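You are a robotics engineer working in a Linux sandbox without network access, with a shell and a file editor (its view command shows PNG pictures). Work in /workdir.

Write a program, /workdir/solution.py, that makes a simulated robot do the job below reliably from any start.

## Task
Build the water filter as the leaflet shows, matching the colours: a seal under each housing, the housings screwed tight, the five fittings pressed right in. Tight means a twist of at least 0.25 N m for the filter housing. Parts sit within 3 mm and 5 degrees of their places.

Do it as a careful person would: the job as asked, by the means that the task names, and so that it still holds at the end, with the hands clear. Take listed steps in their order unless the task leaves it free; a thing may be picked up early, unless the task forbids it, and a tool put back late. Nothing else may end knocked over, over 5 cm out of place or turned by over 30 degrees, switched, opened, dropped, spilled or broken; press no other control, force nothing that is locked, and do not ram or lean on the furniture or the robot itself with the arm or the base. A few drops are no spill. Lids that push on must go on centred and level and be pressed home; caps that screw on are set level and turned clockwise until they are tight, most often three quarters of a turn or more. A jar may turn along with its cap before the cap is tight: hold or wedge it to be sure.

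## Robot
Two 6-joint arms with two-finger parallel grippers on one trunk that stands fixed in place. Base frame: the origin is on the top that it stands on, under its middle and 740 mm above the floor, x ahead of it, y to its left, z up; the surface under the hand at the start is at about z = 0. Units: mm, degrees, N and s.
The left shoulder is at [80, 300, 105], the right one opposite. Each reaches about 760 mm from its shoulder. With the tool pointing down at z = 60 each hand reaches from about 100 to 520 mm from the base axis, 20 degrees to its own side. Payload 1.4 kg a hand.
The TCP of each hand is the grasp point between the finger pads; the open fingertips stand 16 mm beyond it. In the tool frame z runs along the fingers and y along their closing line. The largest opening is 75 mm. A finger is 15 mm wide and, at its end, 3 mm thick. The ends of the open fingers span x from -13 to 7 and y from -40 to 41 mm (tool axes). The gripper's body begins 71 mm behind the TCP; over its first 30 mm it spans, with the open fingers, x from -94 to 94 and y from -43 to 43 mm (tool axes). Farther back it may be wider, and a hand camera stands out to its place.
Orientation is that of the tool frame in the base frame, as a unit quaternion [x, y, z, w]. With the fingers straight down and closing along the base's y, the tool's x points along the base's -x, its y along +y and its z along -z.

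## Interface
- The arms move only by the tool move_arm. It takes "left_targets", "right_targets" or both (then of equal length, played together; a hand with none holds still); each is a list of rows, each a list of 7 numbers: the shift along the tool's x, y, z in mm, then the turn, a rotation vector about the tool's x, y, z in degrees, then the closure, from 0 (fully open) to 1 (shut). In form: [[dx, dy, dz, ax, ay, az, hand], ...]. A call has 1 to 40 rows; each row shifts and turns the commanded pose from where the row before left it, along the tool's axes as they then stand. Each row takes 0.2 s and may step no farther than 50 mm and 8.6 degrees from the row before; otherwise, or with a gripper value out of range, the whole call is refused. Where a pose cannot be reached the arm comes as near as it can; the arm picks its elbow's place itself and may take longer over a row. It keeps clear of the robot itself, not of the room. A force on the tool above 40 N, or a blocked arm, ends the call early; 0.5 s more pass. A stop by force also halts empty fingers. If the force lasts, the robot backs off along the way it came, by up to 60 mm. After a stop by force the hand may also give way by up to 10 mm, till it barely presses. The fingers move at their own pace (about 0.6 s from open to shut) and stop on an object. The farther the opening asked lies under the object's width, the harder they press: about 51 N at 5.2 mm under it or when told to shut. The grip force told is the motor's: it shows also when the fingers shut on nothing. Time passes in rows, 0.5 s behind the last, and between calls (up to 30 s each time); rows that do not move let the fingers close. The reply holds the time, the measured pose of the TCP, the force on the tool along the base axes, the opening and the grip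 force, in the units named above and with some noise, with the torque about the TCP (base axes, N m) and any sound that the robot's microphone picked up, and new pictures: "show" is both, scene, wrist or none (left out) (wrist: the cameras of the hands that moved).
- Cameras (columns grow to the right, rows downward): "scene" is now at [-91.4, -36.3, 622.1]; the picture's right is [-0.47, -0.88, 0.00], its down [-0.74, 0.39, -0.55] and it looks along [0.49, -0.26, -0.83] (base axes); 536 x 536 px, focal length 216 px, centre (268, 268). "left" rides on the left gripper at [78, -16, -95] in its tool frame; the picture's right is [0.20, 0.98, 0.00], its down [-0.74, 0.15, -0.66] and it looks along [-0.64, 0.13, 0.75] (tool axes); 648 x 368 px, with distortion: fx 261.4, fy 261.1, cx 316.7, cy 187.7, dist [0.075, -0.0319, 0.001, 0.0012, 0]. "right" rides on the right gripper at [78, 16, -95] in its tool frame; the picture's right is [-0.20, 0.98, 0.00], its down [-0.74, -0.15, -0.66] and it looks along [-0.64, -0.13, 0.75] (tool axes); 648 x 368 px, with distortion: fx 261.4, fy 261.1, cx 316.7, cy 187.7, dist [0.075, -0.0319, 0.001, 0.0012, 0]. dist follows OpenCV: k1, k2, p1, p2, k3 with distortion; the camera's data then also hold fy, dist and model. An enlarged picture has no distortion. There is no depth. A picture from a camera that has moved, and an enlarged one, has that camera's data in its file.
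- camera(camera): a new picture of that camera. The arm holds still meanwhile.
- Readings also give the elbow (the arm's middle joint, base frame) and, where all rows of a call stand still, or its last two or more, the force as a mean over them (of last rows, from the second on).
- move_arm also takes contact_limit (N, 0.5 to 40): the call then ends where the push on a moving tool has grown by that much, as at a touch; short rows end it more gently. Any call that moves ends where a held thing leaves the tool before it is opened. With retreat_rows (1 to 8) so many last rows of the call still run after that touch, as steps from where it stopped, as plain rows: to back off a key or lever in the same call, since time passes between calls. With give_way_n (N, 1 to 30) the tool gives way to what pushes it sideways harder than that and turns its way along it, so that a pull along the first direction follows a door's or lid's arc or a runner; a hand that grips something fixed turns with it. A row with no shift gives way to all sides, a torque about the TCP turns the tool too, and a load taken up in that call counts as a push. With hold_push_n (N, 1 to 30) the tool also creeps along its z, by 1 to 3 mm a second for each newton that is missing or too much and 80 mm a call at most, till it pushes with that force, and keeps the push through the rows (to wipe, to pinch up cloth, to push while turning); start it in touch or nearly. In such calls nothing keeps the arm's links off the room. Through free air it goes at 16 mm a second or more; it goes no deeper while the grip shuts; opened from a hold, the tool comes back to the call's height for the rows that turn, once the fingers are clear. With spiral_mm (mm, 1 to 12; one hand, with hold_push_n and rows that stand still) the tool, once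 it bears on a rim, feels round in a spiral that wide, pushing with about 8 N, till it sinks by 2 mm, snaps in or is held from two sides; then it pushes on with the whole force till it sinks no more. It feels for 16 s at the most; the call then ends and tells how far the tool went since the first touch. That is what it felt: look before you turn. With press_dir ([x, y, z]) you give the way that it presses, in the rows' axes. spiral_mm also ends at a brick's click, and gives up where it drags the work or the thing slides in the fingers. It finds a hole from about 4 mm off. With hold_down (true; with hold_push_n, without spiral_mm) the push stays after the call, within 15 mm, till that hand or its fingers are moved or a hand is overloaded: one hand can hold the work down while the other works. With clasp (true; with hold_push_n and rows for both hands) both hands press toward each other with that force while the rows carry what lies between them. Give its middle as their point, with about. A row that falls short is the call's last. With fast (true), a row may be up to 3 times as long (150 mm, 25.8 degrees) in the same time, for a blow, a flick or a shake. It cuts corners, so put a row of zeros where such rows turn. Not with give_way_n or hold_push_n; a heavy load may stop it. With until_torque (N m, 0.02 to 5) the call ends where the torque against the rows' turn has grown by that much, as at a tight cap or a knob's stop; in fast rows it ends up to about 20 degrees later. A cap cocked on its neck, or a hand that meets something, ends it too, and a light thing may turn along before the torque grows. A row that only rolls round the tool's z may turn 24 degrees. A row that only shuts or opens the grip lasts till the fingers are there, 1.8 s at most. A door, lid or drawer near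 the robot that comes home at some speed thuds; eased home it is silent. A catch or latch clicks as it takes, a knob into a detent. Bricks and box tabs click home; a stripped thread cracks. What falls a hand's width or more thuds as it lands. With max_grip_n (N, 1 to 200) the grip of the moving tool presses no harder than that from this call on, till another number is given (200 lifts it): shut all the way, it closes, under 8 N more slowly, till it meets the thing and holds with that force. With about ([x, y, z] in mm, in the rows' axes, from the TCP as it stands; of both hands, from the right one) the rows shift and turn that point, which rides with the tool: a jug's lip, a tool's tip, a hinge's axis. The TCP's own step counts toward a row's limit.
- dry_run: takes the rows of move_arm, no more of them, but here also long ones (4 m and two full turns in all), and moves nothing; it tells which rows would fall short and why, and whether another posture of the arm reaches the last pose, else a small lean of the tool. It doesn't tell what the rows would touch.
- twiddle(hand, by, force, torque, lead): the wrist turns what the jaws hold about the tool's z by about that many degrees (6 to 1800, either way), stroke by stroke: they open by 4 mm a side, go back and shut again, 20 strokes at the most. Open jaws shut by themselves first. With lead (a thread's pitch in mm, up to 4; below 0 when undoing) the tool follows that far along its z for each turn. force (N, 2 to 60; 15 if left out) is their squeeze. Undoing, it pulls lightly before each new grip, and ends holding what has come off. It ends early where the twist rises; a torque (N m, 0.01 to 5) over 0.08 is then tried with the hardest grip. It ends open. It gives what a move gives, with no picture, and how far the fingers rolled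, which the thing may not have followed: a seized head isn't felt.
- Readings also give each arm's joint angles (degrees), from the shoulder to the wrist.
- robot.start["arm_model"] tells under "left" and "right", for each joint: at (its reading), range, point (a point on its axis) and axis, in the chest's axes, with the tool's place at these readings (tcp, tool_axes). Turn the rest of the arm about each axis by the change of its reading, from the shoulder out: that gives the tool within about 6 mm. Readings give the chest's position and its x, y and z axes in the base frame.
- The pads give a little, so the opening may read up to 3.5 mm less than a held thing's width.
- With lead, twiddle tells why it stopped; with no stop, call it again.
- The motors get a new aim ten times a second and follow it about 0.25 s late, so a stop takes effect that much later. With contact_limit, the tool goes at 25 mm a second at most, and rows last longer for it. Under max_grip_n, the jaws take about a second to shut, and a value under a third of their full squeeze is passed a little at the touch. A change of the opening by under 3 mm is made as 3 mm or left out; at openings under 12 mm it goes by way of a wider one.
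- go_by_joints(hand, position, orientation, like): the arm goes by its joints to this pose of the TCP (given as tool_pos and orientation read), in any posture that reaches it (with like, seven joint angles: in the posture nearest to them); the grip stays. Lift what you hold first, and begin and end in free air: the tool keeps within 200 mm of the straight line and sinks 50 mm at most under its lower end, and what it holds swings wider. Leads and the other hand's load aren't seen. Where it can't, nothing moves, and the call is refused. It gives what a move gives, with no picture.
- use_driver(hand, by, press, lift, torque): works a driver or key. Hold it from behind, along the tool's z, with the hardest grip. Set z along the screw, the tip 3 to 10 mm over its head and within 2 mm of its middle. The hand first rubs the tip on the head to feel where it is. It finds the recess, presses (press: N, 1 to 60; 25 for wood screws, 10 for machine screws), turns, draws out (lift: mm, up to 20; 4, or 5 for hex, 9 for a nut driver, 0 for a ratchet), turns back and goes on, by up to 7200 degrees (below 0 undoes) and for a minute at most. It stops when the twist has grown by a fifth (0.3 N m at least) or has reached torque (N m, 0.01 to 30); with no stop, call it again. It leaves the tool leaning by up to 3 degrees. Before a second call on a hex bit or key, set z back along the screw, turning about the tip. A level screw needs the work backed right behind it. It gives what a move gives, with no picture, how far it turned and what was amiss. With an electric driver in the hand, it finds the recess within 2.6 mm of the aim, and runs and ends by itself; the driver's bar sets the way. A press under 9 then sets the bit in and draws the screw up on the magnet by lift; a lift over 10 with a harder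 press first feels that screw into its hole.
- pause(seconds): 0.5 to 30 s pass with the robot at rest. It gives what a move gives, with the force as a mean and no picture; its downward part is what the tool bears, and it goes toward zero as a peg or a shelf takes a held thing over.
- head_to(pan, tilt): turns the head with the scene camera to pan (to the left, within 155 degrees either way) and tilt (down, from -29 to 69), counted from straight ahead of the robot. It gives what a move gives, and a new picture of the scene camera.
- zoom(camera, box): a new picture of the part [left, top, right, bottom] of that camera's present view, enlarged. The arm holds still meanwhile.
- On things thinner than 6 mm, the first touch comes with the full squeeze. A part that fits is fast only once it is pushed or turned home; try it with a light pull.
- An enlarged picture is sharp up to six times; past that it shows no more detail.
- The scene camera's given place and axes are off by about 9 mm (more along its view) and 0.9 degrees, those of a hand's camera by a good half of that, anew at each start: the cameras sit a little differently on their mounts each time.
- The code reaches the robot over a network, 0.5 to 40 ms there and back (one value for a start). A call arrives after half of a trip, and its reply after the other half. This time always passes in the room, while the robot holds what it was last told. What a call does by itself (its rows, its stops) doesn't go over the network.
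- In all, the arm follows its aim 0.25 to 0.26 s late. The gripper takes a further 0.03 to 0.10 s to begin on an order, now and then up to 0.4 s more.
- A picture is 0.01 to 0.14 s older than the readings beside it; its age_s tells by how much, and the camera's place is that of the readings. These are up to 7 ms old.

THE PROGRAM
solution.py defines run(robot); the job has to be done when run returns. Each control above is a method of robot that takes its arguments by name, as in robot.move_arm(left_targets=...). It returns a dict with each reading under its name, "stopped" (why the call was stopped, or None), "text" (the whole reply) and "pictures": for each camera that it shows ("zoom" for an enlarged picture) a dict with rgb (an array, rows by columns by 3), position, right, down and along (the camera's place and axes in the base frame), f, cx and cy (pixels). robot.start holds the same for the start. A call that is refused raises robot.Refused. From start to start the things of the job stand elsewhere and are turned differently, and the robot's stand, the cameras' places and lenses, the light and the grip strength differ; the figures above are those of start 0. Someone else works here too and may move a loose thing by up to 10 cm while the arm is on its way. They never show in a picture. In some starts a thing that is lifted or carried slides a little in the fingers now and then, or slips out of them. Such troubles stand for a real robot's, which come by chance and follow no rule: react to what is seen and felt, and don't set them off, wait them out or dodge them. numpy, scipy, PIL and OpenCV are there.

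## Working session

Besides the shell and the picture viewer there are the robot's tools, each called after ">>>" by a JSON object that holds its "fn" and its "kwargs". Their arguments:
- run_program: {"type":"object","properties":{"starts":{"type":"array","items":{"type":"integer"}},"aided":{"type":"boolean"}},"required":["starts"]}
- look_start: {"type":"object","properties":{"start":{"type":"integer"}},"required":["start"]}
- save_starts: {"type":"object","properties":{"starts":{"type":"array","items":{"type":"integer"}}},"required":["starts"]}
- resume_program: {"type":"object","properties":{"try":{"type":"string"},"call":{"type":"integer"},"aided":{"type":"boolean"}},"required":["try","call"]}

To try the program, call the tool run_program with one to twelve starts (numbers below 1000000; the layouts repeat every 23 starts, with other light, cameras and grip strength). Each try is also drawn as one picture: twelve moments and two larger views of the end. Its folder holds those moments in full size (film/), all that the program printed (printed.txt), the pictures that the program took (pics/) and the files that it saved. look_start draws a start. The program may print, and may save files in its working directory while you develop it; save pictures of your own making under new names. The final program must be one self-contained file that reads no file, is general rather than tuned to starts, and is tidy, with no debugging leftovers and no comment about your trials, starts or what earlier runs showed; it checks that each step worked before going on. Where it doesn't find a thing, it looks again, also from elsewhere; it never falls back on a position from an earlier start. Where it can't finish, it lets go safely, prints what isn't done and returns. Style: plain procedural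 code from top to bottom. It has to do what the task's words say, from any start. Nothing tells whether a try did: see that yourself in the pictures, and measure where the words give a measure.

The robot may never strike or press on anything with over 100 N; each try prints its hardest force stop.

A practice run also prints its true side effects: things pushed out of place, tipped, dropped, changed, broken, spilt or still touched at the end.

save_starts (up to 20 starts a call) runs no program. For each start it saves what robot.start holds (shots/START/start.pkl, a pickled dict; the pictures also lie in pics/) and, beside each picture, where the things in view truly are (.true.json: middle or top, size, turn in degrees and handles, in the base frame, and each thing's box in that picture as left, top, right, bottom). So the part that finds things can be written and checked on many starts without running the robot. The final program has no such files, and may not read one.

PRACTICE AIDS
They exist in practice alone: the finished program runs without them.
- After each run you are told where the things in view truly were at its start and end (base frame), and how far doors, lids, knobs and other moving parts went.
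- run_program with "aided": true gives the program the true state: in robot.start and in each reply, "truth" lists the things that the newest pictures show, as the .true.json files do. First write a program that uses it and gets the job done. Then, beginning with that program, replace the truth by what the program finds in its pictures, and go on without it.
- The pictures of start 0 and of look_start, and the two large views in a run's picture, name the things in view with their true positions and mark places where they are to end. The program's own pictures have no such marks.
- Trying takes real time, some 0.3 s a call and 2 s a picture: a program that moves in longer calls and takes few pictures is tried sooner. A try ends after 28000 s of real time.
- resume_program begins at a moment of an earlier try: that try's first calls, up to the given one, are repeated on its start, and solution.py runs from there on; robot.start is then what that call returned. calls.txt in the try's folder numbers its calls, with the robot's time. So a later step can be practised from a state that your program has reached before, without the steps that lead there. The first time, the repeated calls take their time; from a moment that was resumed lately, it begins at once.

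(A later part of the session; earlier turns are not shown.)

```bash
cd /workdir && sed -n 165,178p src/b_shapes.py | head -0; grep -n "'housing': shape" -A 14 src/b_shapes.py; cat src/d_*.py src/e_*.py src/f_*.py
```

```text
150:    'housing': shape(
151-        [lathe([(24.1, 14), (24.1, 0), (28.4, 0), (28.4, 14), (27.8, 14.1)], 'blue', sides=32),
152-         lathe([(27.8, 14.1), (27.8, 92)], 'clear', sides=32),
153-         lathe([(27.8, 92), (27.8, 103), (24.7, 106), (0, 106)], 'blue', sides=32),
154-         lathe([(0, 92), (24.1, 92), (24.1, 14)], 'clear', sides=32)],
155-        [can(28.3, 0, 106)], 'blue', (0, 0, 99), 350, 6, [(0, 0), (90, 0), (180, 0)],
156-        across(56, (50, 70), (0,), spare=19) + across(56, (36, 90), (0,), spare=19, cost=.5)),
157-    'elbow': shape(
158-        [lathe(stem(4.75) + [(8.9, 15), (8.9, 36.6), (5.9, 41), (0, 41)], 'blue'),
159-         lathe([(6.3, 0), (6.3, 23.2), (5.4, 24.2), (0, 24.2)], 'blue', NOZZLE)],
160-        [can(4.75, 0, 15), can(9, 15, 41), can(6.3, 0, 24.2, NOZZLE)], 'blue', (0, 0, 29), 120, 2.5, [(90, 0), (90, 180)],
161-        across(33, (31,), (6, 10, 12.5), (0,), -7.6) + across(33, (31,), (6, 10, 12.5), (180,), 7.6)
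162-        + across(18, (28,), (2, 8), (90, 270)), False),
163-    'gauge': shape(
164-        [lathe(stem(4.25) + [(6, 15), (6, 21)], 'brass'), lathe([(6, 21), (17, 21), (17, 37), (15.3, 37)], 'black', sides=32),


# ---------------------------------------------------------------- the robot's body and what it must keep off

# The finger along the tool's z: where its sloping edge lies and how thick it is.
FINGER_Z = np.array([-62, -50, -40, -20, 0, 16.])
FINGER_BACK = np.array([-94, -92, -62, -38, -20, -7.5])
FINGER_THICK = np.array([27, 27, 22, 14, 8, 3.])


def finger_balls():
    balls = []
    for z in (14.5, 10, 4, -3, -11, -20, -31, -43, -53):
        r, back = np.interp(z, FINGER_Z, FINGER_THICK) / 2, np.interp(z, FINGER_Z, FINGER_BACK)
        count = int(np.ceil((7 - back - 2 * r) / max(1.7 * r, 6))) + 1
        balls += [(x, r, z, r) for x in np.linspace(back + r, 7 - r, count)]
    return np.array(balls)


FINGER = finger_balls()
PALM = np.array([(x, y, -73, 13) for x in (-83, -57, -30, -4) for y in (-32, 0, 32)]
                + [(-44, 0, z, 32) for z in (-105, -135, -166)]
                + [(-75, 0, -92, 19), (10, 5, -103, 8), (35, 9, -101, 8), (58, 13, -99, 8), (83, 17, -99, 18)])
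ARM = ([(1, (0, 0, 0), 45)] + [(1, (0, 0, z), 39) for z in (55, 105, 155, 205)] + [(1, (0, 0, 264), 52), (2, (35, 0, 45), 52)]
       + [(2, (x, 0, 60), 35) for x in (95, 145, 195)] + [(2, (245, 0, 60), 44), (3, (35, 0, 45), 36), (3, (74, 0, 60), 42)])
FIXTURES = [can(30, 0, 450, turn(1, -17 * DEG)), can(56, 0, 14), can(42, 0, 50)] + [
    solid for y in (-300, 300) for solid in (box((24, y - 100, 0), (96, y + 100, 8)), can(44, 0, 70, shift(60, y, 0)))]
# The hand and the fixtures as the robot reckons them when it keeps them apart by itself: balls, and rods with their radii.
GUARD = np.array([(x, side * y, z, r) for side in (1, -1) for x, y, z, r in (
    (-4, 40, 10, 13), (-2, 46, -41, 19), (-78, 49, -62, 23), (-72, 10, -87, 31), (-6, 56, -66, 15))]
    + [(-44, 0, -110, 35), (-42, 0, -172, 35), (85, 19, -110, 20)])
RODS = [(can(0, 0, 450, turn(1, -17 * DEG)), 42), (can(0, 0, 0), 65)] + [
    rod for y in (-300, 300) for rod in ((box((60, y - 73, 26), (60, y + 73, 26)), 41), (can(0, 0, 113, shift(60, y, 0)), 48))]


def hand_balls(hand, opening):
    """Balls (x, y, z, radius) that fill the hand, in the tool's frame; the fingers come first."""
    finger = FINGER + [0, opening / 2, 0, 0]
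    return np.r_[finger, finger * [1, -1, 1, 1], PALM * [1, SIDE[hand], 1, 1]]


def body_balls(hand, q, balls):
    """Centres and radii of the given balls on the tool and of the arm's balls, for a stack of postures."""
    F = frames(hand, q)
    arm = np.stack([F[link][..., :3, :] @ (*centre, 1) for link, centre, _ in ARM], -2)
    tool = balls[:, :3] @ np.swapaxes(F[6][..., :3, :3], -1, -2) + F[6][..., None, :3, 3]
    return np.concatenate([tool, arm], -2), np.r_[balls[:, 3], [r for _, _, r in ARM]]


def hand_faces(opening):
    """The hand as its own camera sees it, a little oversize, in the tool's frame."""
    faces = [block((-94, -50, -84), (11, 50, -61), 'black')[0]]
    for side in (1, -1):
        rings = np.array([[(9, -.8, z), (9, t + 2.5, z), (x - 2, t + 2.5, z), (x - 2, -.8, z), (9, -.8, z)]
                          for z, x, t in zip(FINGER_Z + [0, 0, 0, 0, 0, 3], FINGER_BACK, FINGER_THICK)])
        rings = np.r_[rings, 0 * rings[:1] + rings[-1].mean(0)] + [0, opening / 2, 0]
        faces.append(quads(rings * [1, side, 1], 'black')[0][:, ::side])
    return np.concatenate(faces)


def distance(solid, points):
    T, half = solid
    local = (points - T[:3, 3]) @ T[:3, :3]
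    if len(half) == 1:
        return size(local) - half[0]
    if len(half) == 2:
        local = np.stack([size(local[..., :2]), local[..., 2]], -1)
    over = abs(local) - half
    return size(np.maximum(over, 0)) + np.minimum(over.max(-1), 0)


def solids_of(kind, T):
    return [(T @ S, half) for S, half in SHAPES[kind]['solids']]


def cover(p, centres, radii, mask):
    """Marks in mask where balls lie in the picture."""
    ring = np.array([(np.cos(a), np.sin(a)) for a in np.arange(12) * np.pi / 6])
    for centre, r in zip(apply(inv(p['pose']), centres), radii):
        if centre[2] > r + 20:
            across = unit(np.cross(centre, (0, 1, 0)))
            rim = centre + 1.04 * r * ring @ np.array([across, np.cross(unit(centre), across)])
            cv2.fillConvexPoly(mask, np.clip(pixel(p, rim), -9000, 9000).astype(np.int32), 1)


def cover_solids(p, solids, margin, mask):
    a = np.arange(16) * np.pi / 8
    for T, half in solids:
        h = half + margin
        foot = h[0] * np.c_[np.cos(a), np.sin(a)] if len(h) == 2 else h[:2] * [(1, 1), (1, -1), (-1, 1), (-1, -1)]
        corners = apply(inv(p['pose']) @ T, [(x, y, z) for x, y in foot for z in (-h[-1], h[-1])])
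        if corners[:, 2].min() > 20:
            cv2.fillConvexPoly(mask, cv2.convexHull(np.clip(pixel(p, corners), -9000, 9000).astype(np.int32)), 1)


# ---------------------------------------------------------------- keeping clear

CELL = 4.
CELLS = np.stack(np.meshgrid(np.arange(-100, 800, CELL), np.arange(-900, 800, CELL), 0, indexing='ij'), -1)[:, :, 0]
SWEEP = np.array([400, 400, 350, 250, 200, 130])  # how far the hand goes for each radian of a joint
ROOMY = 26


def other_hand(hand):
    return 'left' if hand == 'right' else 'right'


def obstacles(hand, but=()):
    """The solids that this arm must keep off: the fixtures, the things on the table and the other, parked arm."""
    other = other_hand(hand)
    centres, radii = body_balls(other, PARK, np.r_[hand_balls(other, 75)[-len(PALM):], [(-15, 0, -25, 55)]])
    return (FIXTURES + solids_of('base', now.base) + [(shift(*c), np.array([r])) for c, r in zip(centres, radii)]
            + [solid for thing in now.things if thing.pose is not None and not any(thing is it for it in but)
               for solid in solids_of(thing.kind, thing.pose)])


def gaps(centres, radii, solids):
    """The gap from each ball to the room and the solids; gaps over ROOMY are not told apart."""
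    points, r = centres.reshape(-1, 3), np.resize(radii, centres.shape[:-1]).ravel()
    x, y, z = points.T.copy()
    gap = np.minimum(y - now.wall, ROOMY + r)
    for top, lean, field in now.fields:
        i = np.clip((x - lean * z - CELLS[0, 0, 0]) / CELL + .5, 0, field.shape[0] - 1).astype(int)
        j = np.clip((y - CELLS[0, 0, 1]) / CELL + .5, 0, field.shape[1] - 1).astype(int)
        gap = np.minimum(gap, np.sqrt(field[i, j] ** 2 + np.maximum(z - top, 0) ** 2))
    gap -= r
    low, high = (points - r[:, None]).min(0) - ROOMY, (points + r[:, None]).max(0) + ROOMY
    for T, half in solids:
        extent = abs(T[:3, :3]) @ half[[0, -2 % len(half), -1]]
        if (T[:3, 3] + extent > low).all() and (T[:3, 3] - extent < high).all():
            near = np.nonzero(abs(z - T[2, 3]) - r < extent[2] + ROOMY)[0]
            for k, along in enumerate((x, y)):
                near = near[abs(along[near] - T[k, 3]) - r[near] < extent[k] + ROOMY]
            gap[near] = np.minimum(gap[near], distance((T, half), points[near]) - r[near])
    return gap.reshape(centres.shape[:-1])


def leeway(hand, q):
    """How far postures are from those that the robot refuses because it would meet itself."""
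    centres, radii = body_balls(hand, q - now.arms[hand].model[:6], GUARD * [1, SIDE[hand], 1, 1])
    own, upper = slice(len(GUARD)), slice(len(GUARD), len(GUARD) + 5)
    apart = size(centres[..., own, None, :] - centres[..., None, upper, :]) - radii[own, None] - radii[upper]
    gap = np.min([distance(rod, centres) - radius for rod, radius in RODS], 0) - radii
    return np.minimum(apart.min((-1, -2)), np.delete(gap, upper, -1).min(-1))


def clearance(hand, q, balls, solids):
    """Three columns, for each posture: the gap at the fingertips, the gap elsewhere and the height above the table."""
    centres, radii = body_balls(hand, q, balls)
    keep = np.r_[:len(balls), len(balls) + 2:len(radii)]
    gap, tips = gaps(centres[:, keep], radii[keep], solids), np.r_[balls[:, 2] > -25, np.zeros(len(ARM) - 2, bool)]
    return np.c_[gap[:, tips].min(1), np.minimum(gap[:, ~tips].min(1), 1.5 * leeway(hand, q) - 6), (centres[..., 2] - radii)[:, keep].min(1)]


def between(a, b, step):
    return a + (b - a) * np.linspace(0, 1, 2 + int(size((b - a) * SWEEP) / step))[1:, None]


def way_out(hand, q, balls, solids):
    """Short steps that lead from the posture q back and up, out of a narrow place."""
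    path, gap = [q], clearance(hand, q[None], balls, solids)[0, :2].min()
    while gap < ROOMY - 1 and len(path) < 9:
        here = forward(hand, path[-1])
        poses = raised(here, RNG.uniform(0, 9, 80)) @ twist(RNG.normal([0, 0, -5, 0, 0, 0], [4, 3, 5, .015, .04, .015], (80, 6)))
        steps, room = inverse(hand, poses)
        found = clearance(hand, steps, balls, solids).min(1)
        gain = found + (poses[:, :3, 3] - here[:3, 3]) @ (UP - here[:3, 2]) / 8 + np.minimum(room, 8 * DEG) / DEG
        gain[(room < DEG) | (found < gap - 1)] = -np.inf
        if np.isinf(gain.max()):
            break
        path.append(steps[gain.argmax()])
        gap = found[gain.argmax()]
    return path


def route(hand, start, goal, balls, solids):
    """Postures that lead from start to goal, high and well clear except near the two ends; None if there is no way."""
    leaving, arriving = way_out(hand, start, balls, solids), way_out(hand, goal, balls, solids)
    ends = start, goal = np.array([leaving[-1], arriving[-1]])
    at_ends = clearance(hand, ends, balls, solids)
    for wanted, slope in (((25, 25, 115), (.12, .12, .35)), ((18, 18, 50), (.06, .06, .15)), ((8, 10, 20), (.02, .02, .05))):
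        def free(q):
            away = size((q[:, None] - ends) * SWEEP)[..., None]
            need = np.minimum(wanted, (at_ends - 2 + away * slope).min(1))
            reachable = inverse(hand, forward(hand, q))
            return ((clearance(hand, q, balls, solids) >= need).all(1) & (size(reachable[0] - q) < .01)
                    & (reachable[1] > np.minimum(3 * DEG, away.min((1, 2)) / 2000)))

        share = np.clip(RNG.uniform(-.6, 1.6, (260, 1)), 0, 1)
        nodes, lift = start + share * (goal - start), RNG.random((260, 1))
        nodes += lift * ((PARK - nodes) * [0, 1, 1, 1, .3, 0] + RNG.normal(0, .3, nodes.shape) * RNG.random((260, 1)))
        nodes = np.r_[ends, nodes[free(nodes)]]
        lengths, checked = size((nodes[:, None] - nodes) * SWEEP) + 25, set()
        doubt = np.maximum(150 - clearance(hand, nodes, balls, solids)[:, 2], 0) / 2
        for _ in range(200):
            cost, before = dijkstra(lengths + doubt, indices=1, return_predecessors=True)
            if np.isinf(cost[0]):
                break
            chain = [0]
            while chain[-1] != 1:
                chain.append(before[chain[-1]])
            for a, b in zip(chain, chain[1:]):
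                if (a, b) not in checked and not free(between(nodes[a], nodes[b], 14)).all():
                    lengths[a, b] = lengths[b, a] = np.inf
                    doubt[[a, b]] += 80
                    break
                checked.add((a, b))
            else:
                return np.array(leaving[1:] + list(nodes[chain[1:-1]]) + arriving[::-1])
    return None


def viewpoints(hand, spot, near, far, steep, gap):
    """Postures from which the hand's camera sees a spot from above, between two distances, with a gap all round."""
    count = 6000
    around, tilt = RNG.uniform(0, 2 * np.pi, count), np.arccos(RNG.uniform(np.cos(steep), 1, count))
    camera = (shift(*spot) @ turn(2, around) @ turn(1, np.pi - tilt) @ shift(0, 0, -RNG.uniform(near, far, count))
              @ turn(2, RNG.uniform(0, 2 * np.pi, count)) @ turn(0, RNG.uniform(-.25, -.08, count)))
    q, room = inverse(hand, camera @ inv(now.arms[hand].eye))
    q = q[room > 8 * DEG][:400]
    if len(q):
        balls = carried(hand) + [0, 0, 0, max(gap - 20, 0)]
        q = q[clearance(hand, q, balls, obstacles(hand)).min(1) > min(gap, 20)]
    return q


# ---------------------------------------------------------------- moving the soft arms

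FRICTION = np.radians([.3, .6, .5, .65, .45, .4])  # how far each joint stays behind its aim
STIFFNESS = np.array([80, 80, 80, 10, 10, 10.])  # N m for each radian
# How the true joints differ from their readings: offset, bending under load and play; then the camera's own error.
MODEL = np.r_[np.zeros(6), np.radians([0, .06, .08, .45, .7, .7, -.1, -.05, 0, 0, -.04, -.04]), np.zeros(6)]
MODEL_SPREAD = np.r_[np.radians([2] * 6 + [.01, .08, .1, .3, .3, .4] + [.08] * 6), 3, 3, 3, np.radians([.4] * 3)]


def pose_of(reply, hand):
    T = shift(*reply[hand + '_tool_pos'])
    T[:3, :3] = Rotation.from_quat(reply[hand + '_orientation']).as_matrix()
    return T


def misreading(hand, q, way, model):
    return model[..., :6] + model[..., 6:12] * gravity_load(hand, q) + model[..., 12:18] * way


def spring(hand, q, point):
    """How far each joint's aim has to lie beyond q for each newton of downward push at a point."""
    return -jacobian(hand, q, point)[..., 2] / STIFFNESS


def take_readings(reply):
    for hand, arm in now.arms.items():
        if hand + '_tool_pos' in reply:
            read = inverse(hand, pose_of(reply, hand))[0]
            arm.went = np.where(abs(read - arm.read) > .2 * DEG, arm.way, arm.went)
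            arm.read, arm.q = read, read + misreading(hand, read, arm.went, arm.model)
            arm.tool, arm.opening = forward(hand, arm.q), reply[hand + '_opening']
            arm.force, arm.torque = np.array(reply[hand + '_ft_force']), np.array(reply[hand + '_wrist_torque'])


def order(name, **args):
    reply = getattr(now.robot, name)(**args)
    now.log.append((name, args, {k: v for k, v in reply.items() if k != 'pictures'}))  #dbg
    take_readings(reply)
    return reply


def wake(robot):
    vars(now).update(robot=robot, arms={}, things=[], hints=[], fields=[], seats=[], wall=-900, stale=False)
    now.log, now.notes = [], []  #dbg
    for hand in SIDE:
        T = pose_of(robot.start, hand)
        pictures = robot.start['pictures']
        raw = pictures[hand] if hand in pictures else robot.camera(camera=hand)['pictures'][hand]
        q, eye = inverse(hand, T)[0], inv(T) @ camera_pose(raw)
        now.arms[hand] = SimpleNamespace(read=q, aim=q, sag=np.zeros(6), way=np.zeros(6), went=np.zeros(6), closure=0.,
                                         model=MODEL, told_eye=eye, eye=eye, held=None, in_hand=None, lost=False)
    take_readings(robot.start)


def rows_for(hand, aims, pace):
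    """Rows that take the commanded pose through the aims, about pace mm at a time, starting and ending gently."""
    fine = [now.arms[hand].aim]
    for aim in aims:
        fine += list(between(fine[-1], aim, pace))
    fine = np.array(fine)
    steps = np.unique(np.r_[np.arange(len(fine)), np.array([.35, len(fine) - 1.35])[:2 * (pace > 15)]])
    poses = forward(hand, np.stack([np.interp(steps, np.arange(len(fine)), joint) for joint in fine.T], -1))
    rows = []
    for a, b in zip(poses, poses[1:]):
        step = untwist(inv(a) @ b)
        count = int(max(size(step[:3]) / 48, size(step[3:]) / (8.3 * DEG))) + 1
        for k in range(count):
            rows.append([*step[:3] @ twist(step * k / count)[:3, :3] / count, *step[3:] / DEG / count])
    return rows


def send(hand, rows, **options):
    """Plays rows and gives the reply. After a stop the commanded poses are no longer known and are taken from the readings."""
    closure = now.arms[hand].closure
    for k in range(0, len(rows), 40):
        reply = order('move_arm', **{hand + '_targets': [[*map(float, row), closure] for row in rows[k:k + 40]]}, **options)
        print('STOP', len(now.log), reply['text'][-400:-150] if not reply['stopped'] else '', now.arms[hand].force, now.arms[hand].aim / DEG, (now.arms[hand].aim - now.arms[hand].read) / DEG) if reply['stopped'] or 'out of reach' in reply['text'] else 0  #dbg
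        if reply['stopped']:
            for arm in now.arms.values():
                arm.aim, arm.lost = arm.read, True
            require(False, f"the {hand} arm was {reply['stopped'].split(';')[0]}")
        if 'out of reach' in reply['text']:
            now.arms[hand].aim, now.arms[hand].lost = now.arms[hand].read, True
            resync(hand)
            require(False, f'the {hand} arm could not reach a place')
    return reply


def resync(hand):
    """Gives the arm, in free air, a commanded pose that is known exactly."""
    arm = now.arms[hand]
    T = forward(hand, arm.read)
    try:
        order('go_by_joints', hand=hand, position=T[:3, 3].tolist(), orientation=Rotation.from_matrix(T[:3, :3]).as_quat().tolist())
    except now.robot.Refused:
        return
    arm.aim, arm.sag, arm.lost = inverse(hand, T)[0], np.zeros(6), False


def drive(hand, postures, pace=40, press=0, still=1, **options):
    """Takes the true arm through the postures, with its sag and friction allowed for, pushing down with press newtons."""
    arm, aims = now.arms[hand], []
    point = (0, 0, 12) if arm.held is None else arm.in_hand[:3, 3]
    for before, q, force in zip([arm.q, *postures], postures, np.broadcast_to(press, len(postures))):
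        arm.way = np.where(abs(q - before) > .12 * DEG, np.sign(q - before), arm.way)
        push = force * spring(hand, q, apply(forward(hand, q), point))
        aim = q - misreading(hand, q, arm.way, arm.model) + arm.sag + FRICTION * arm.way + push
        aims.append(np.clip(aim, LOW - DEG, HIGH + DEG))
    rows = rows_for(hand, aims, pace) + [[0] * 6] * still
    arm.aim = aims[-1]
    return send(hand, rows, **options)


def short_of(hand, goal):
    return size(now.arms[hand].tool[:3, 3] - goal[:3, 3])


def learn_sag(hand, q, gain):
    """Adds what the arm is short of q to its allowance for sag; False where it is held up by something."""
    arm = now.arms[hand]
    free = short_of(hand, forward(hand, q)) < 9 and size(arm.force) < 9
    if free:
        arm.sag = np.clip(arm.sag + gain * (q - arm.q), -1.2 * DEG, 1.2 * DEG)
    return free


def pinpoint(hand, goal, onward, point, tolerance):
    """Brings a point of the tool closely to its place, with each joint last moving as it will on the way onward."""
    arm = now.arms[hand]
    q, further = inverse(hand, np.array([goal, onward]))[0]
    way = np.where(abs(further - q) > .15 * DEG, np.sign(further - q), np.where(arm.way, arm.way, 1))
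    run_up = q - way * np.radians([.8, .8, .8, 1.2, 1.2, 1.2]) - (further - q) * 6 / size(onward[:3, 3] - goal[:3, 3])
    for _ in range(4):
        drive(hand, [run_up, (run_up + q) / 2, q], 9, still=2)
        miss = size((apply(arm.tool, point) - apply(goal, point)) * [1, 1, .4])
        if not learn_sag(hand, q, .7) or miss < tolerance:
            break


def line(hand, goal):
    """The postures along a straight move of the tool."""
    start = now.arms[hand].tool
    move = untwist(inv(start) @ goal)
    count = int(max(size(move[:3]), size(move[3:]) * 200) / 6) + 1
    q, room = inverse(hand, start @ twist(np.linspace(0, 1, count + 1)[1:, None] * move))
    require(room.min() > -4 * DEG, 'a place is out of reach')
    return q


def carried(hand):
    """The balls of the hand as it is now, with points on what it holds."""
    arm = now.arms[hand]
    balls = hand_balls(hand, max(arm.opening, 75 * (1 - arm.closure)))
    if arm.held is None:
        return balls
    points = apply(arm.in_hand, SHAPES[arm.held.kind]['dots'])
    return np.r_[balls, np.c_[points, np.ones(len(points))]]


def grip(hand, opening, force=200):
    now.arms[hand].closure = float(np.clip(1 - opening / 75, 0, 1))
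    send(hand, [[0] * 6], max_grip_n=force)


def withdraw(hand):
    """Goes gently back and up till the hand is in free air."""
    arm = now.arms[hand]
    path = way_out(hand, arm.q, carried(hand), obstacles(hand))
    if len(path) > 1:
        drive(hand, path[1:], 12)
    if arm.lost:
        resync(hand)


def travel(hand, goal, opening=None):
    """Goes to a posture round all obstacles, with the other arm parked; the fingers change their opening once they are clear."""
    arm = now.arms[hand]
    if goal is not PARK:
        park(other_hand(hand))
    reopen = opening is not None and abs(opening - 75 * (1 - arm.closure)) > 2
    if arm.lost or reopen:
        withdraw(hand)
    if reopen:
        grip(hand, opening)
    arm.sag = arm.sag / 2
    path = route(hand, arm.q, goal, carried(hand), obstacles(hand))
    require(path is not None, 'there is no clear way')
    drive(hand, path)
    arm.lost = short_of(hand, forward(hand, goal)) > 14
    print('  travel', len(now.log), f'{short_of(hand, forward(hand, goal)):.1f}', arm.force) if short_of(hand, forward(hand, goal)) > 7 else 0  #dbg
    require(not arm.lost, f'the {hand} hand did not get to its place')


def park(hand):
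    if size(now.arms[hand].q - PARK) > .15:
        travel(hand, PARK)


def look(hand):
    """A picture from the hand's camera, with the fingers entered as hiding what lies behind them."""
    arm = now.arms[hand]
    raw = order('camera', camera=hand)['pictures'][hand]
    p = picture(raw)
    p['pose'] = arm.tool @ arm.eye
    faces = apply(inv(arm.eye), hand_faces(arm.opening))
    p['screens'].append(screen(p, faces))
    for uv in pixel(p, faces[faces[..., 2].min(1) > 5]):
        cv2.fillConvexPoly(p['known'], np.round(uv).astype(np.int32), 1)
    p['known'] &= p['label'] == COLOURS.index('black')
    now.notes.append(('look', hand, len(now.log), p['pose'], arm.eye, arm.opening, arm.held and arm.held.kind, arm.in_hand, dict(raw, rgb=0)))  #dbg
    return p
```

```bash
cd /workdir && cat src/g_*.py src/h_*.py src/i_*.py
```

```text
# ---------------------------------------------------------------- surveying the table

WANTED = {'rack': 1, 'board': 1, 'seal': 3, 'yellow': 1, 'orange': 1, 'housing': 3, 'black': 1,
          'knob': 1, 'bung': 1, 'elbow': 1, 'gauge': 1, 'spout': 1}
SURE = .52
DECK_FACES = block((-135, -68, 0), (135, 68, DECK - 1), 'white')[0]


def things_of(*kinds):
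    return [thing for thing in now.things if thing.kind in kinds]


def missing():
    return [kind for kind, count in WANTED.items() if len(things_of(kind)) < count]


def middle(thing):
    return apply(thing.pose, SHAPES[thing.kind]['centre'])


def account_for(p, kind, T):
    """Enters a thing into a picture, as something that is explained and that hides what lies behind it."""
    faces = apply(inv(p['pose']) @ T, SHAPES[kind]['faces'])
    p['screens'].append(screen(p, faces))
    if kind == 'base':
        p['screens'].append(screen(p, apply(inv(p['pose']) @ T, DECK_FACES)))
    if kind not in ('rack', 'board'):
        for uv in pixel(p, faces[faces[..., 2].min(1) > 15]):
            cv2.fillConvexPoly(p['known'], np.round(uv).astype(np.int32), 1)


def mask_robot(p):
    """Marks where the robot is in a scene picture, and its black and white parts as explained."""
    for hand, arm in now.arms.items():
        centres, radii = body_balls(hand, arm.q, hand_balls(hand, 75))
        cover(p, centres, radii + 3, p['shadow'])
    cover_solids(p, FIXTURES, 3, p['shadow'])
    p['known'] |= p['shadow'] * np.isin(p['label'], (COLOURS.index('black'), COLOURS.index('white')))


def plausible(kind, T, but=None):
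    """Whether a thing can lie like this: in the room, on something and inside nothing."""
    dots, centre = apply(T, SHAPES[kind]['dots']), apply(T, SHAPES[kind]['centre'])
    others = [thing for thing in now.things if thing is not but and thing.pose is not None]
    solids = FIXTURES + solids_of('base', now.base) + [solid for it in others for solid in solids_of(it.kind, it.pose)]
    gap = np.min([distance(solid, np.r_[[centre], dots]) for solid in solids], 0)
    i, j = np.clip((centre - CELLS[0, 0])[:2] // CELL, 0, np.array(CELLS.shape[:2]) - 1).astype(int)
    return (centre[0] > 0 and centre[1] > now.wall and all(field[i, j] > 0 for _, _, field in now.fields[:1])
            and gap[0] > 0 and min(dots[:, 2].min(), gap.min()) < 6
            and all(size(centre - middle(it)) > 45 for it in others if it.kind == kind))


def candidates(kind, p, near, within):
    """Likely poses of a thing with their scores, for one height of what it lies on after the other."""
    if kind == 'spout':
        for rack in things_of('rack'):
            score, T = settle('rack', rack.pose, dict(p, screens=p['screens'][:1]), [10, 6, 4, 2, 1], (20, 20, 2, .5, .5, 9))
            hole = (T if score > .4 else rack.pose) @ shift(*RACK_HOLES[0][:2], 8)
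            fits = [settle(kind, hole @ turn(2, yaw * DEG) @ turn(0, 3 * DEG), p, [6, 4, 2.5, 1.5], (.5, .5, .3, .5, .5, 8))
                    for yaw in range(0, 360, 15)]
            yield [(1.1 * score, T) for score, T in fits]
        near, within = next(((spot, 250) for what, spot, radius in now.hints[::-1] if what == kind and radius > 50), (near, 0))
    for floor in {'seal': (16, 0, DECK), 'rack': (0,), 'board': (0,)}.get(kind, (0, 27)):
        found = detect(kind, p, near, within, floor, 5 + 5 * WANTED[kind], 1 if floor < 20 else 5)
        yield found + [settle(kind, T @ turn(2, np.pi), p, [5, 3, 2]) for _, T in found[:kind == 'rack']]


def find_things(p, near, within):
    """Adds the missing things that the picture shows, and notes where it shows something like them."""
    for kind in missing():
        for fits in candidates(kind, p, near, within):
            for score, T in sorted(fits, key=lambda fit: -fit[0]):
                if kind in missing() and score > .3 and plausible(kind, T):
                    print('  found', kind, f'{score:.2f}', apply(T, SHAPES[kind]['centre']), T[:3, 2]) if score > SURE else 0  #dbg
                    if score > SURE:
                        now.things.append(SimpleNamespace(kind=kind, pose=T, seat=None, trouble=dict.fromkeys(SIDE, 0)))
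                        account_for(p, kind, T)
                    else:
                        now.hints.append((kind, apply(T, SHAPES[kind]['centre']), 25))
            if kind not in missing():
                break


def disc(radius):
    return cv2.getStructuringElement(cv2.MORPH_ELLIPSE, (2 * radius + 1, 2 * radius + 1))


def map_room(p):
    """Maps the wall on the right, the leaflets and the low clutter, and notes what the robot hides."""
    def seen_at(mask, z):
        uv = pixel(p, apply(inv(p['pose']), CELLS + [0, 0, z]))
        return labels(dict(mask=mask.astype(np.uint8)), uv, 'mask')

    def field(cells):
        return cv2.distanceTransform(1 - cells.astype(np.uint8), cv2.DIST_L2, 5).clip(0, 999) * CELL

    explained = p['shadow'].copy()
    cover_solids(p, solids_of('base', now.base) + [s for t in now.things for s in solids_of(t.kind, t.pose)], 9, explained)
    table = np.isin(p['label'], (COLOURS.index('table'), COLOURS.index('clear')))
    white = cv2.morphologyEx(seen_at((p['label'] == COLOURS.index('white')) > explained, 0), cv2.MORPH_OPEN, disc(1))
    _, groups, stats, _ = cv2.connectedComponentsWithStats(cv2.morphologyEx(white, cv2.MORPH_CLOSE, disc(2)))
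    tall = (groups > 0) & (stats[groups, 4] * CELL ** 2 > 3e4) & (CELLS[..., 0] > 150)
    free = cv2.morphologyEx(seen_at(table, 0), cv2.MORPH_OPEN, disc(2))
    _, groups, stats, _ = cv2.connectedComponentsWithStats(free)
    rows = ((groups > 0) & (stats[groups, 4] * CELL ** 2 > 1e4))[(CELLS[:, 0, 0] > 150) & (CELLS[:, 0, 0] < 650)]
    now.wall = np.quantile(CELLS[0, rows.argmax(1), 1], .25)
    sheets = cv2.morphologyEx(np.uint8(tall & (CELLS[..., 1] > now.wall + 40)), cv2.MORPH_CLOSE, disc(10))
    count, groups = cv2.connectedComponents(sheets)
    tall = CELLS[..., 0] > 740
    for i, j in (np.nonzero(groups == k) for k in range(1, count)):
        tall[i.min():, j[(i + .7 * j).argmin()]:j[(i - .7 * j).argmin()] + 1] = True
    other = ~table > explained
    low = seen_at(other, 0) & (field(tall | sheets) > 12) & (CELLS[..., 1] > now.wall + 20) & (CELLS[..., 0] > 100)
    low = cv2.morphologyEx(np.uint8(low), cv2.MORPH_OPEN, disc(1))
    other = cv2.morphologyEx(np.uint8(~table), cv2.MORPH_CLOSE, disc(int(p['f'] / 90)))
    now.fields = [(450, .6, field(tall))]
    for top in (25, 50, 85):
        now.fields.append((top, 0, field(low)))
        low = low & seen_at(other, top) & seen_at(other, top - 12)
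    now.unseen = seen_at(explained, 10)


def mosaic():
    """The table as the scene camera sees it, put together from pictures enlarged four times."""
    raw = order('camera', camera='scene')['pictures']['scene']
    whole, side = picture(raw), len(raw['rgb'])
    corners = [(20, 330, 0), (20, -680, 0), (680, 420, 0), (680, -680, 0), (560, 0, 130), (300, 420, 0)]
    uv = pixel(whole, apply(inv(whole['pose']), corners))
    counts = np.minimum(np.ceil(np.ptp(uv, axis=0) / (side // 4) - .15), 4).astype(int)
    left, top = np.clip((uv.min(0) + uv.max(0) - counts * (side // 4)) / 2, 0, side - counts * (side // 4)).astype(int).tolist()
    rgb = np.zeros((counts[1] * side, counts[0] * side, 3), np.uint8)
    for i, j in np.ndindex(*counts):
        u, v = left + i * (side // 4), top + j * (side // 4)
        tile = order('zoom', camera='scene', box=[u, v, u + side // 4, v + side // 4])['pictures']['zoom']['rgb']
        gain = raw['rgb'][v:v + side // 4, u:u + side // 4].mean((0, 1)) / tile.mean((0, 1))
        rgb[j * side:(j + 1) * side, i * side:(i + 1) * side] = np.clip(cv2.resize(tile, (side, side)) * gain, 0, 255)
    return picture(dict(raw, rgb=rgb, f=raw['f'] * 4, cx=(raw['cx'] - left) * 4, cy=(raw['cy'] - top) * 4))


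def survey():
    """Raises the arms out of the view, finds the base and the things round it and maps the room."""
    for hand in SIDE:
        resync(hand)
        drive(hand, [PARK])
    for pan, tilt in ((-15, 56), (-30, 50), (0, 62)):
        order('head_to', pan=pan, tilt=tilt)
        scene = mosaic()
        found = detect('base', scene, np.array([280, -150]), 500, loose=6)
        if found and found[0][0] > SURE:
            now.base = levelled(found[0][1])
            scene['pose'] = now.base @ inv(found[0][1]) @ scene['pose']
            mask_robot(scene)
            account_for(scene, 'base', now.base)
            find_things(scene, now.base[:3, 3], 520)
            map_room(scene)
            now.scene = scene
            return
    require(False, 'the filter base is not to be seen')


# ---------------------------------------------------------------- finding out where the hands truly are

def sight_base(p, unsure):
    """The base's pose in a hand picture, in the camera's frame, with its score and information."""
    m, view = WHOLE_BASE, inv(p['pose'])
    spread = np.array([3, 3, 3, .6, .6, .6]) * unsure
    T, score, info = track(m, view @ now.base, p, [8, 5, 3, 2, 1.2], belief(now.base, m['centre'], spread))
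    if score < .5:
        guesses = [S for _, S in detect('base', p, apply(now.base, m['anchor']), 130, loose=8)[:1]]
        for S in guesses + [now.base @ turn(2, a) @ shift(13, 0, 0) @ turn(2, -a) for a in np.arange(7) * 2 * np.pi / 7]:
            again = track(m, view @ S, p, [9, 5, 3, 2, 1.2], belief(S, m['centre'], spread * [9, 9, 1, 1, 1, 9]))
            if again[1] > score + .05:
                T, score, info = again
    now.notes.append(('fit', len(now.log), 'base', T, score))  #dbg
    return T, score, info


def fit_arms(sightings, first):
    """Fits the models of both arms and the base's place to all sightings of the base."""
    spread = np.r_[MODEL_SPREAD, MODEL_SPREAD, 12, 12, .5, .001, .001, 1.2 * DEG]

    def misses(x):
        v, out = x * spread, [x]
        for k, hand in enumerate(SIDE):
            if sightings[hand]:
                read, way, seen, weight = (np.array(column) for column in zip(*sightings[hand]))
                model = MODEL + v[..., None, 24 * k:24 * k + 24]
                camera = forward(hand, read + misreading(hand, read, way, model)) @ now.arms[hand].told_eye @ twist(model[..., 18:])
                miss = untwist(inv(camera @ seen) @ first @ twist(v[..., None, 48:]))
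                out.append((weight @ miss[..., None]).reshape(x.shape[:-1] + (-1,)))
        return np.concatenate(out, -1)

    fit = least_squares(misses, np.zeros(54), lambda x: (misses(x + 1e-4 * np.eye(54)) - misses(x)).T / 1e-4,
                        loss='soft_l1', f_scale=2, max_nfev=25)
    v = fit.x * spread
    now.base = levelled(first @ twist(v[48:]))
    for k, (hand, arm) in enumerate(now.arms.items()):
        arm.model = MODEL + v[24 * k:24 * k + 24]
        arm.eye = arm.told_eye @ twist(arm.model[18:])
        arm.q = arm.read + misreading(hand, arm.read, arm.went, arm.model)
        arm.tool = forward(hand, arm.q)
    now.notes.append(('arms', fit.cost, v, fit.fun[54:]))  #dbg


def calibrate():
    """Looks at the base from many postures of each arm; what the scene camera placed follows the base's correction."""
    sightings, first = {hand: [] for hand in SIDE}, now.base
    for hand, arm in now.arms.items():
        for far in (270, 380, 520):
            choice = viewpoints(hand, apply(now.base, (0, 0, 40)), far - 110, far, 50 * DEG, 60)
            if len(choice) > 40:
                break
        visited = [np.median(choice, 0) if len(choice) else PARK]
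        while len(visited) <= min(12, len(choice)) and len(sightings[hand]) < 8:
            apart = np.min([size((choice - q) * [3, 1.5, 1.5, 1, 1, .7]) for q in visited], 0)
            visited.append(choice[apart.argmin() if len(visited) == 1 else (apart - .25 * size(choice - arm.q)).argmax()])
            if attempt(travel, hand, visited[-1]):
                T, score, info = sight_base(look(hand), 6 if len(sightings[hand]) < 3 else 2)
                if score > .5:
                    doubt = 2 * np.linalg.inv(info + 1e-6 * np.eye(6)) + np.diag([.5] * 3 + [.1 * DEG] * 3) ** 2
                    sightings[hand].append((arm.read, arm.went, T, np.linalg.cholesky(np.linalg.inv(doubt)).T))
                    fit_arms(sightings, first)
        arm.usable = len(sightings[hand]) >= 4
        print('calibrated', hand, len(now.log), len(sightings[hand]), len(visited) - 1, [n[1] for n in now.notes if n[0] == 'arms'][-1:])  #dbg
    correction = now.base @ inv(first)
    now.scene['pose'] = correction @ now.scene['pose']
    for thing in now.things:
        thing.pose = correction @ thing.pose
    map_room(now.scene)


# ---------------------------------------------------------------- choosing how to hold a thing

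SPINS = turn(2, np.arange(24) * 15 * DEG)
LIFT = 25
RELAY_COST = 4
TIGHTEST = np.array([-4, -2, -9, 3])  # the least gaps, and room at the joints, that are considered at all


def own_gap(kind, tools, balls):
    centres = balls[:, :3] @ np.swapaxes(tools[..., :3, :3], -1, -2) + tools[..., None, :3, 3]
    return np.min([(distance(solid, centres) - balls[:, 3]).min(-1) for solid in SHAPES[kind]['solids']], 0)


def ways_off(kind, G, width, opening, cost):
    """A grip with each way in which the hand can come off the thing: straight back, or sideways if that is shorter."""
    found, steps = [], np.arange(20, 105, 5)[:, None]
    for way in ((0, 0, -1), (-.94, 0, -.34), (.94, 0, -.34)):
        clear = own_gap(kind, G @ shift(*(steps * way).T), hand_balls('right', width / 2)) > 3
        far = steps[clear.argmax() if clear.any() else -1] + 8
        if not found or far < size(found[0].back) - 10 and own_gap(kind, G @ shift(*far * way / 2), hand_balls('right', opening)) > 3:
            found.append(SimpleNamespace(tool=G, width=width, opening=opening, cost=cost + .5 * bool(found), back=far * way, odd=False))
        if size(found[0].back) < 55:
            break
    return found


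def all_grasps(kind, grips):
    """The grips in which the open hand is clear of the thing and only the fingertips touch it when they close."""
    def fits(G, width, opening):
        backs = hand_balls('right', width)
        return own_gap(kind, G, hand_balls('right', min(opening + 3, 75))) > 3.5 and own_gap(kind, G, backs[backs[:, 2] < -15]) > -1

    return np.array([grasp for G, width, opening, cost in grips if kind == 'seal' or fits(G, width, opening)
                     for grasp in ways_off(kind, G, width, opening, cost)])


GRASPS = {kind: all_grasps(kind, m['grips']) for kind, m in SHAPES.items() if m['grips']}


def hands():
    return [hand for hand, arm in now.arms.items() if arm.usable]


def lowest(tools, balls):
    return (tools[..., 2, :3] @ balls[:, :3].T + tools[..., 2, 3:] - balls[:, 3]).min(-1)


def rate(hand, tools, backs, balls, rise, solids, slack=0):
    """What it costs to have the tool at these poses, to rise from there and to back off; inf where it cannot.

    With slack, poses that fail by less than that many mm or degrees get a cost too.
    """
    cost, ok = np.full(len(tools), np.inf), np.nonzero(lowest(tools, balls) > .5)[0]
    if len(ok):
        ok = ok[inverse(hand, tools[ok])[1] > (3 - slack) * DEG]
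    if not len(ok):
        return cost
    tools, backs = tools[ok], backs[ok]
    poses = [tools] + [tools @ shift(*backs.T * part) for part in (1, .5) if backs.any()]
    q, room = inverse(hand, np.stack(poses + [raised(tools, rise / part) for part in (1, 2) if rise > 50 * (part - 1)]))
    gap = np.c_[np.full((len(ok), 3), 99.), room.min(0) / DEG]
    for postures in q:
        left = (gap > TIGHTEST - slack).all(1)
        if left.any():
            gap[left, :3] = np.minimum(gap[left, :3], clearance(hand, postures[left], balls, solids))
    view = np.arcsin(tools[:, 2, :3] @ unit(now.arms[hand].eye[:3, 3])) / DEG
    tips, rest, _, room = gap.T
    short = np.c_[(9 - tips) / 4, (1 - tips) * 1.5, (18 - rest) / 5, 4 - rest, (14 - room) / 8, 4 - room, (36 - view) / 20]
    cost[ok] = np.where((gap > TIGHTEST - slack).all(1), (np.maximum(short, 0) ** 2).sum(1), np.inf)
    return cost


def rate_holds(hand, thing, poses, grasps, rise, spare=99):
    """The cost of holding a thing at each of the poses by each of the grasps (the last axis)."""
    cost, solids = np.full(poses.shape[:-2] + (len(grasps),), np.inf), obstacles(hand, [thing])
    openings = np.array([min(grasp.width + spare, grasp.opening) for grasp in grasps])
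    for opening in np.unique(openings):
        some, balls = np.nonzero(openings == opening)[0], hand_balls(hand, opening)
        tools = poses[..., None, :, :] @ np.array([grasps[k].tool for k in some])
        backs = np.resize([grasps[k].back for k in some], tools.shape[:-2] + (3,))
        balls = balls[balls[:, 2] < -8] if thing.kind == 'seal' else balls
        cost[..., some] = rate(hand, tools.reshape(-1, 4, 4), backs.reshape(-1, 3), balls, rise, solids).reshape(tools.shape[:-2])
    return cost


def spun(kind, poses):
    """The poses, each turned about the thing's axis in all the ways that make no difference."""
    return poses[..., None, :, :] @ (SPINS if SHAPES[kind]['round'] else SPINS[:1])


def rate_picks(hand, thing, poses, grasps):
    return rate_holds(hand, thing, spun(thing.kind, poses), grasps, LIFT) + [grasp.cost for grasp in grasps]


def rate_pushes(hand, poses, grasps, force=36):
    """The cost of pushing on a thing at each of the poses by each of the grasps; over 20 where the arm would refuse."""
    q = inverse(hand, poses[..., None, :, :] @ np.array([grasp.tool for grasp in grasps]))[0]
    beyond = force * spring(hand, q, poses[..., None, :3, 3])
    refused = (leeway(hand, q + beyond) < 8) | (inverse(hand, forward(hand, q + beyond))[1] < 0)
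    return (size(beyond[..., 3:]) / (14 * DEG)) ** 2 + 20 * refused


def rate_seats(hand, thing, seat, grasps):
    """The cost of each spin (rows) and grasp at the seat; a thing that is not round has to be turned right afterwards."""
    m, poses = SHAPES[thing.kind], raised(now.base @ seat.pose, seat.short) @ SPINS
    cost = rate_holds(hand, thing, poses, grasps, seat.rise - seat.short, 9)
    if thing.kind in SOCKETS:
        cost += np.minimum(rate_pushes(hand, poses, grasps) / 2, 3) + rate_pushes(hand, poses, grasps, seat.push)
    if thing.kind == 'spout':  # its pose in the hand does not show when its neck points at the camera
        cost += [max(0, 3 - abs((grasp.tool @ now.arms[hand].eye)[0, 3]) / 12) ** 2 for grasp in grasps]
    if not m['round']:
        top = m['dots'][m['dots'][:, 2] > 24]
        gap = gaps(np.swapaxes(poses[:, :3, :3] @ top.T, 1, 2) + poses[:, None, :3, 3], np.ones(len(top)), obstacles(hand, [thing]))
        angle = abs(untwist(SPINS)[:, 5])
        cost += np.where(gap.min(1) > 6, 2.5 * (angle > 0) + angle, np.inf)[:, None]
    return cost


def cheapest(cost, count):
    order = np.argsort(cost)[:count]
    return order[np.isfinite(cost[order])]


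def straddled(m, local, margin):
    """The leftmost and rightmost of a thing's points that lie between the fingers, taken as larger by a margin."""
    points = m['fine'] @ np.swapaxes(local[:, :3, :3], 1, 2) + local[:, None, :3, 3]
    x, y, z = np.moveaxis(points, -1, 0)
    inside = (x < 7 + margin) & (x > np.interp(z, FINGER_Z, FINGER_BACK) - margin) & (z < 16 + margin)
    weights = [np.exp(np.where(inside, side * y, -99) / .7) for side in (-1, 1)]
    return [(weight[..., None] * points).sum(1) / weight.sum(1)[:, None] for weight in weights]


def odd_grasps(hand, thing):
    """Grasps at any angle, on any part of a fitting, that get it out of a narrow place; found by trying and improving."""
    m, solids, back = SHAPES[thing.kind], obstacles(hand, [thing]), np.array([0, 0, -40])
    reach = np.array([16, 16, 6, np.pi, 40 * DEG, 65 * DEG, 5, 4])
    tries = RNG.uniform(-1, 1, (6000, 8)) * reach
    for spread in (.16, .12, .08, .06, .04, .03, .02, 0):
        yaw, roll, pitch, spare, aside = tries[:, 3:].T
        tools = (shift(*(apply(thing.pose, m['anchor']) + tries[:, :3]).T) @ turn(2, yaw) @ turn(0, roll)
                 @ turn(1, np.pi + pitch) @ shift(0, 0, -11))
        left, right = (end[:, 1] for end in straddled(m, inv(tools) @ thing.pose, 2))
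        tools, openings = tools @ shift(0, (left + right) / 2 + aside, 0), np.clip((right - left + 14 + spare) // 3 * 3, 15, 75)
        cost = np.zeros(len(tries))
        for opening in np.unique(openings):
            some, balls = openings == opening, hand_balls(hand, opening)
            tools[some] = raised(tools[some], np.maximum(1 - lowest(tools[some], balls), 0))
            cost[some] = rate(hand, tools[some], np.resize(back, (some.sum(), 3)), balls, LIFT, solids, 400 * max(spread - .03, 0))
        (left, right), (one, other) = (straddled(m, inv(tools) @ thing.pose, margin) for margin in (2, -3))
        width, own = other[:, 1] - one[:, 1], 4
        for fault in (np.maximum(6 - openings / 2 - left[:, 1], 0) / 2, np.maximum(6 - openings / 2 + right[:, 1], 0) / 2,
                      (right[:, 1] - left[:, 1] - width) / 1.5, size((other - one)[:, ::2]) / np.maximum(width, .1) / .2,
                      (one + other)[:, 1] / 6, np.maximum(8 - width, 0)):
            own = own + fault ** 2
        best = cheapest(cost + own, 24)
        if not len(best):
            return []
        tries = np.r_[tries[best], tries[best].repeat(25, 0) + RNG.normal(0, spread, (25 * len(best), 8)) * [20, 20, 12, 2, 1, 1.5, 10, 8]]
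    return [SimpleNamespace(tool=inv(thing.pose) @ tools[k], width=width[k], opening=openings[k], cost=own[k], back=back, odd=True)
            for k in best[:4]]


def free_places(thing, rest, count):
    """Poses in which a thing can rest like this on the table, with room all round."""
    m, poses = SHAPES[thing.kind], turn(2, RNG.uniform(0, 2 * np.pi, 12 * count)) @ rest
    poses[:, :2, 3] += RNG.uniform((110, -560), (560, 240), (12 * count, 2)) - poses[:, :2, :3] @ m['centre']
    dots = np.swapaxes(poses[:, :3, :3] @ m['dots'].T, 1, 2) + poses[:, None, :3, 3]
    return poses[gaps(dots, np.full(len(m['dots']), 6.), obstacles('right', [thing])).min(1) > ROOMY - 1][:count]


def plan_relay(thing, seat, options, enough, rests):
    """Of options (hand, grasps, their costs): the best way to lay a thing down where it can be taken to its seat."""
    grasps, best = GRASPS[thing.kind], None
    seats = {hand: rate_seats(hand, thing, seat, grasps).min(0) for hand in hands()}
    for batch in range(12):
        rest = rests[batch % len(rests)]
        above = [lowest(spun(thing.kind, rest) @ grasp.tool, hand_balls('right', grasp.opening)).max() > .5 for grasp in grasps]
        places = free_places(thing, rest, 70)
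        there = [rate_holds(hand, thing, spun(thing.kind, raised(places, 2)), held, LIFT, 9) + cost for hand, held, cost in options]
        ok = cheapest(np.min([cost.min((1, 2)) for cost in there], 0), 40)
        onward = np.full(len(ok), 40.) + abs(places[ok, 1, 3] - now.base[1, 3]) / 50
        for hand, at_seat in seats.items():
            some = cheapest(np.where(above, at_seat + [grasp.cost for grasp in grasps] + 2 * RNG.random(len(grasps)), np.inf), 16)
            if len(some) and len(ok):
                cost = rate_picks(hand, thing, places[ok], grasps[some]) + at_seat[some]
                onward = np.minimum(onward, cost.min((1, 2)))
        for (hand, held, _), cost in zip(options, there):
            total = cost[ok] + onward[:, None, None] + RELAY_COST + 3 * (thing.kind in SOCKETS and rest[2, 2] > .9)
            if total.min(initial=np.inf) < (best.cost if best else np.inf):
                k, spin, g = np.unravel_index(total.argmin(), total.shape)
                best = SimpleNamespace(cost=total.min(), thing=thing, hand=hand, grasp=held[g], place=spun(thing.kind, places[ok[k]])[spin])
        if best and batch and best.cost < enough + min(cost.min() for cost in seats.values()) + batch / 2:
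            break
    return best


def plan_fetch(things, seat):
    """The best thing, hand and grasp for a seat, going there at once or by way of a place on the table."""
    grasps, plans, options = GRASPS[things[0].kind], [], {}
    seats = {hand: rate_seats(hand, things[0], seat, grasps).min(0) for hand in hands()}
    for k, thing in enumerate(things):
        picks = {hand: rate_picks(hand, thing, thing.pose, grasps).min(0) + thing.trouble[hand] for hand in hands()}
        cramped = thing.kind in SOCKETS and thing.kind != 'spout' and min(cost.min() for cost in picks.values()) > 9
        for hand, cost in picks.items():
            plans += [SimpleNamespace(cost=(cost + seats[hand])[g], thing=thing, hand=hand, grasp=grasps[g], place=None)
                      for g in cheapest(cost + seats[hand], 1)]
            some = np.r_[grasps[cheapest(cost + RNG.random(len(cost)), 14)], odd_grasps(hand, thing) if cramped else []]
            if len(some):
                options.setdefault(k, []).append((hand, some, rate_picks(hand, thing, thing.pose, some).min(0) + thing.trouble[hand]))
    for k, choice in options.items():
        least = min(cost.min() for _, _, cost in choice) + RELAY_COST + 2
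        if all(plan.cost > least + min(cost.min() for cost in seats.values()) for plan in plans):
            plans += filter(None, [plan_relay(things[k], seat, choice, least, SHAPES[things[k].kind]['rests'][:2])])
    return min(plans, key=lambda plan: plan.cost, default=None)
```

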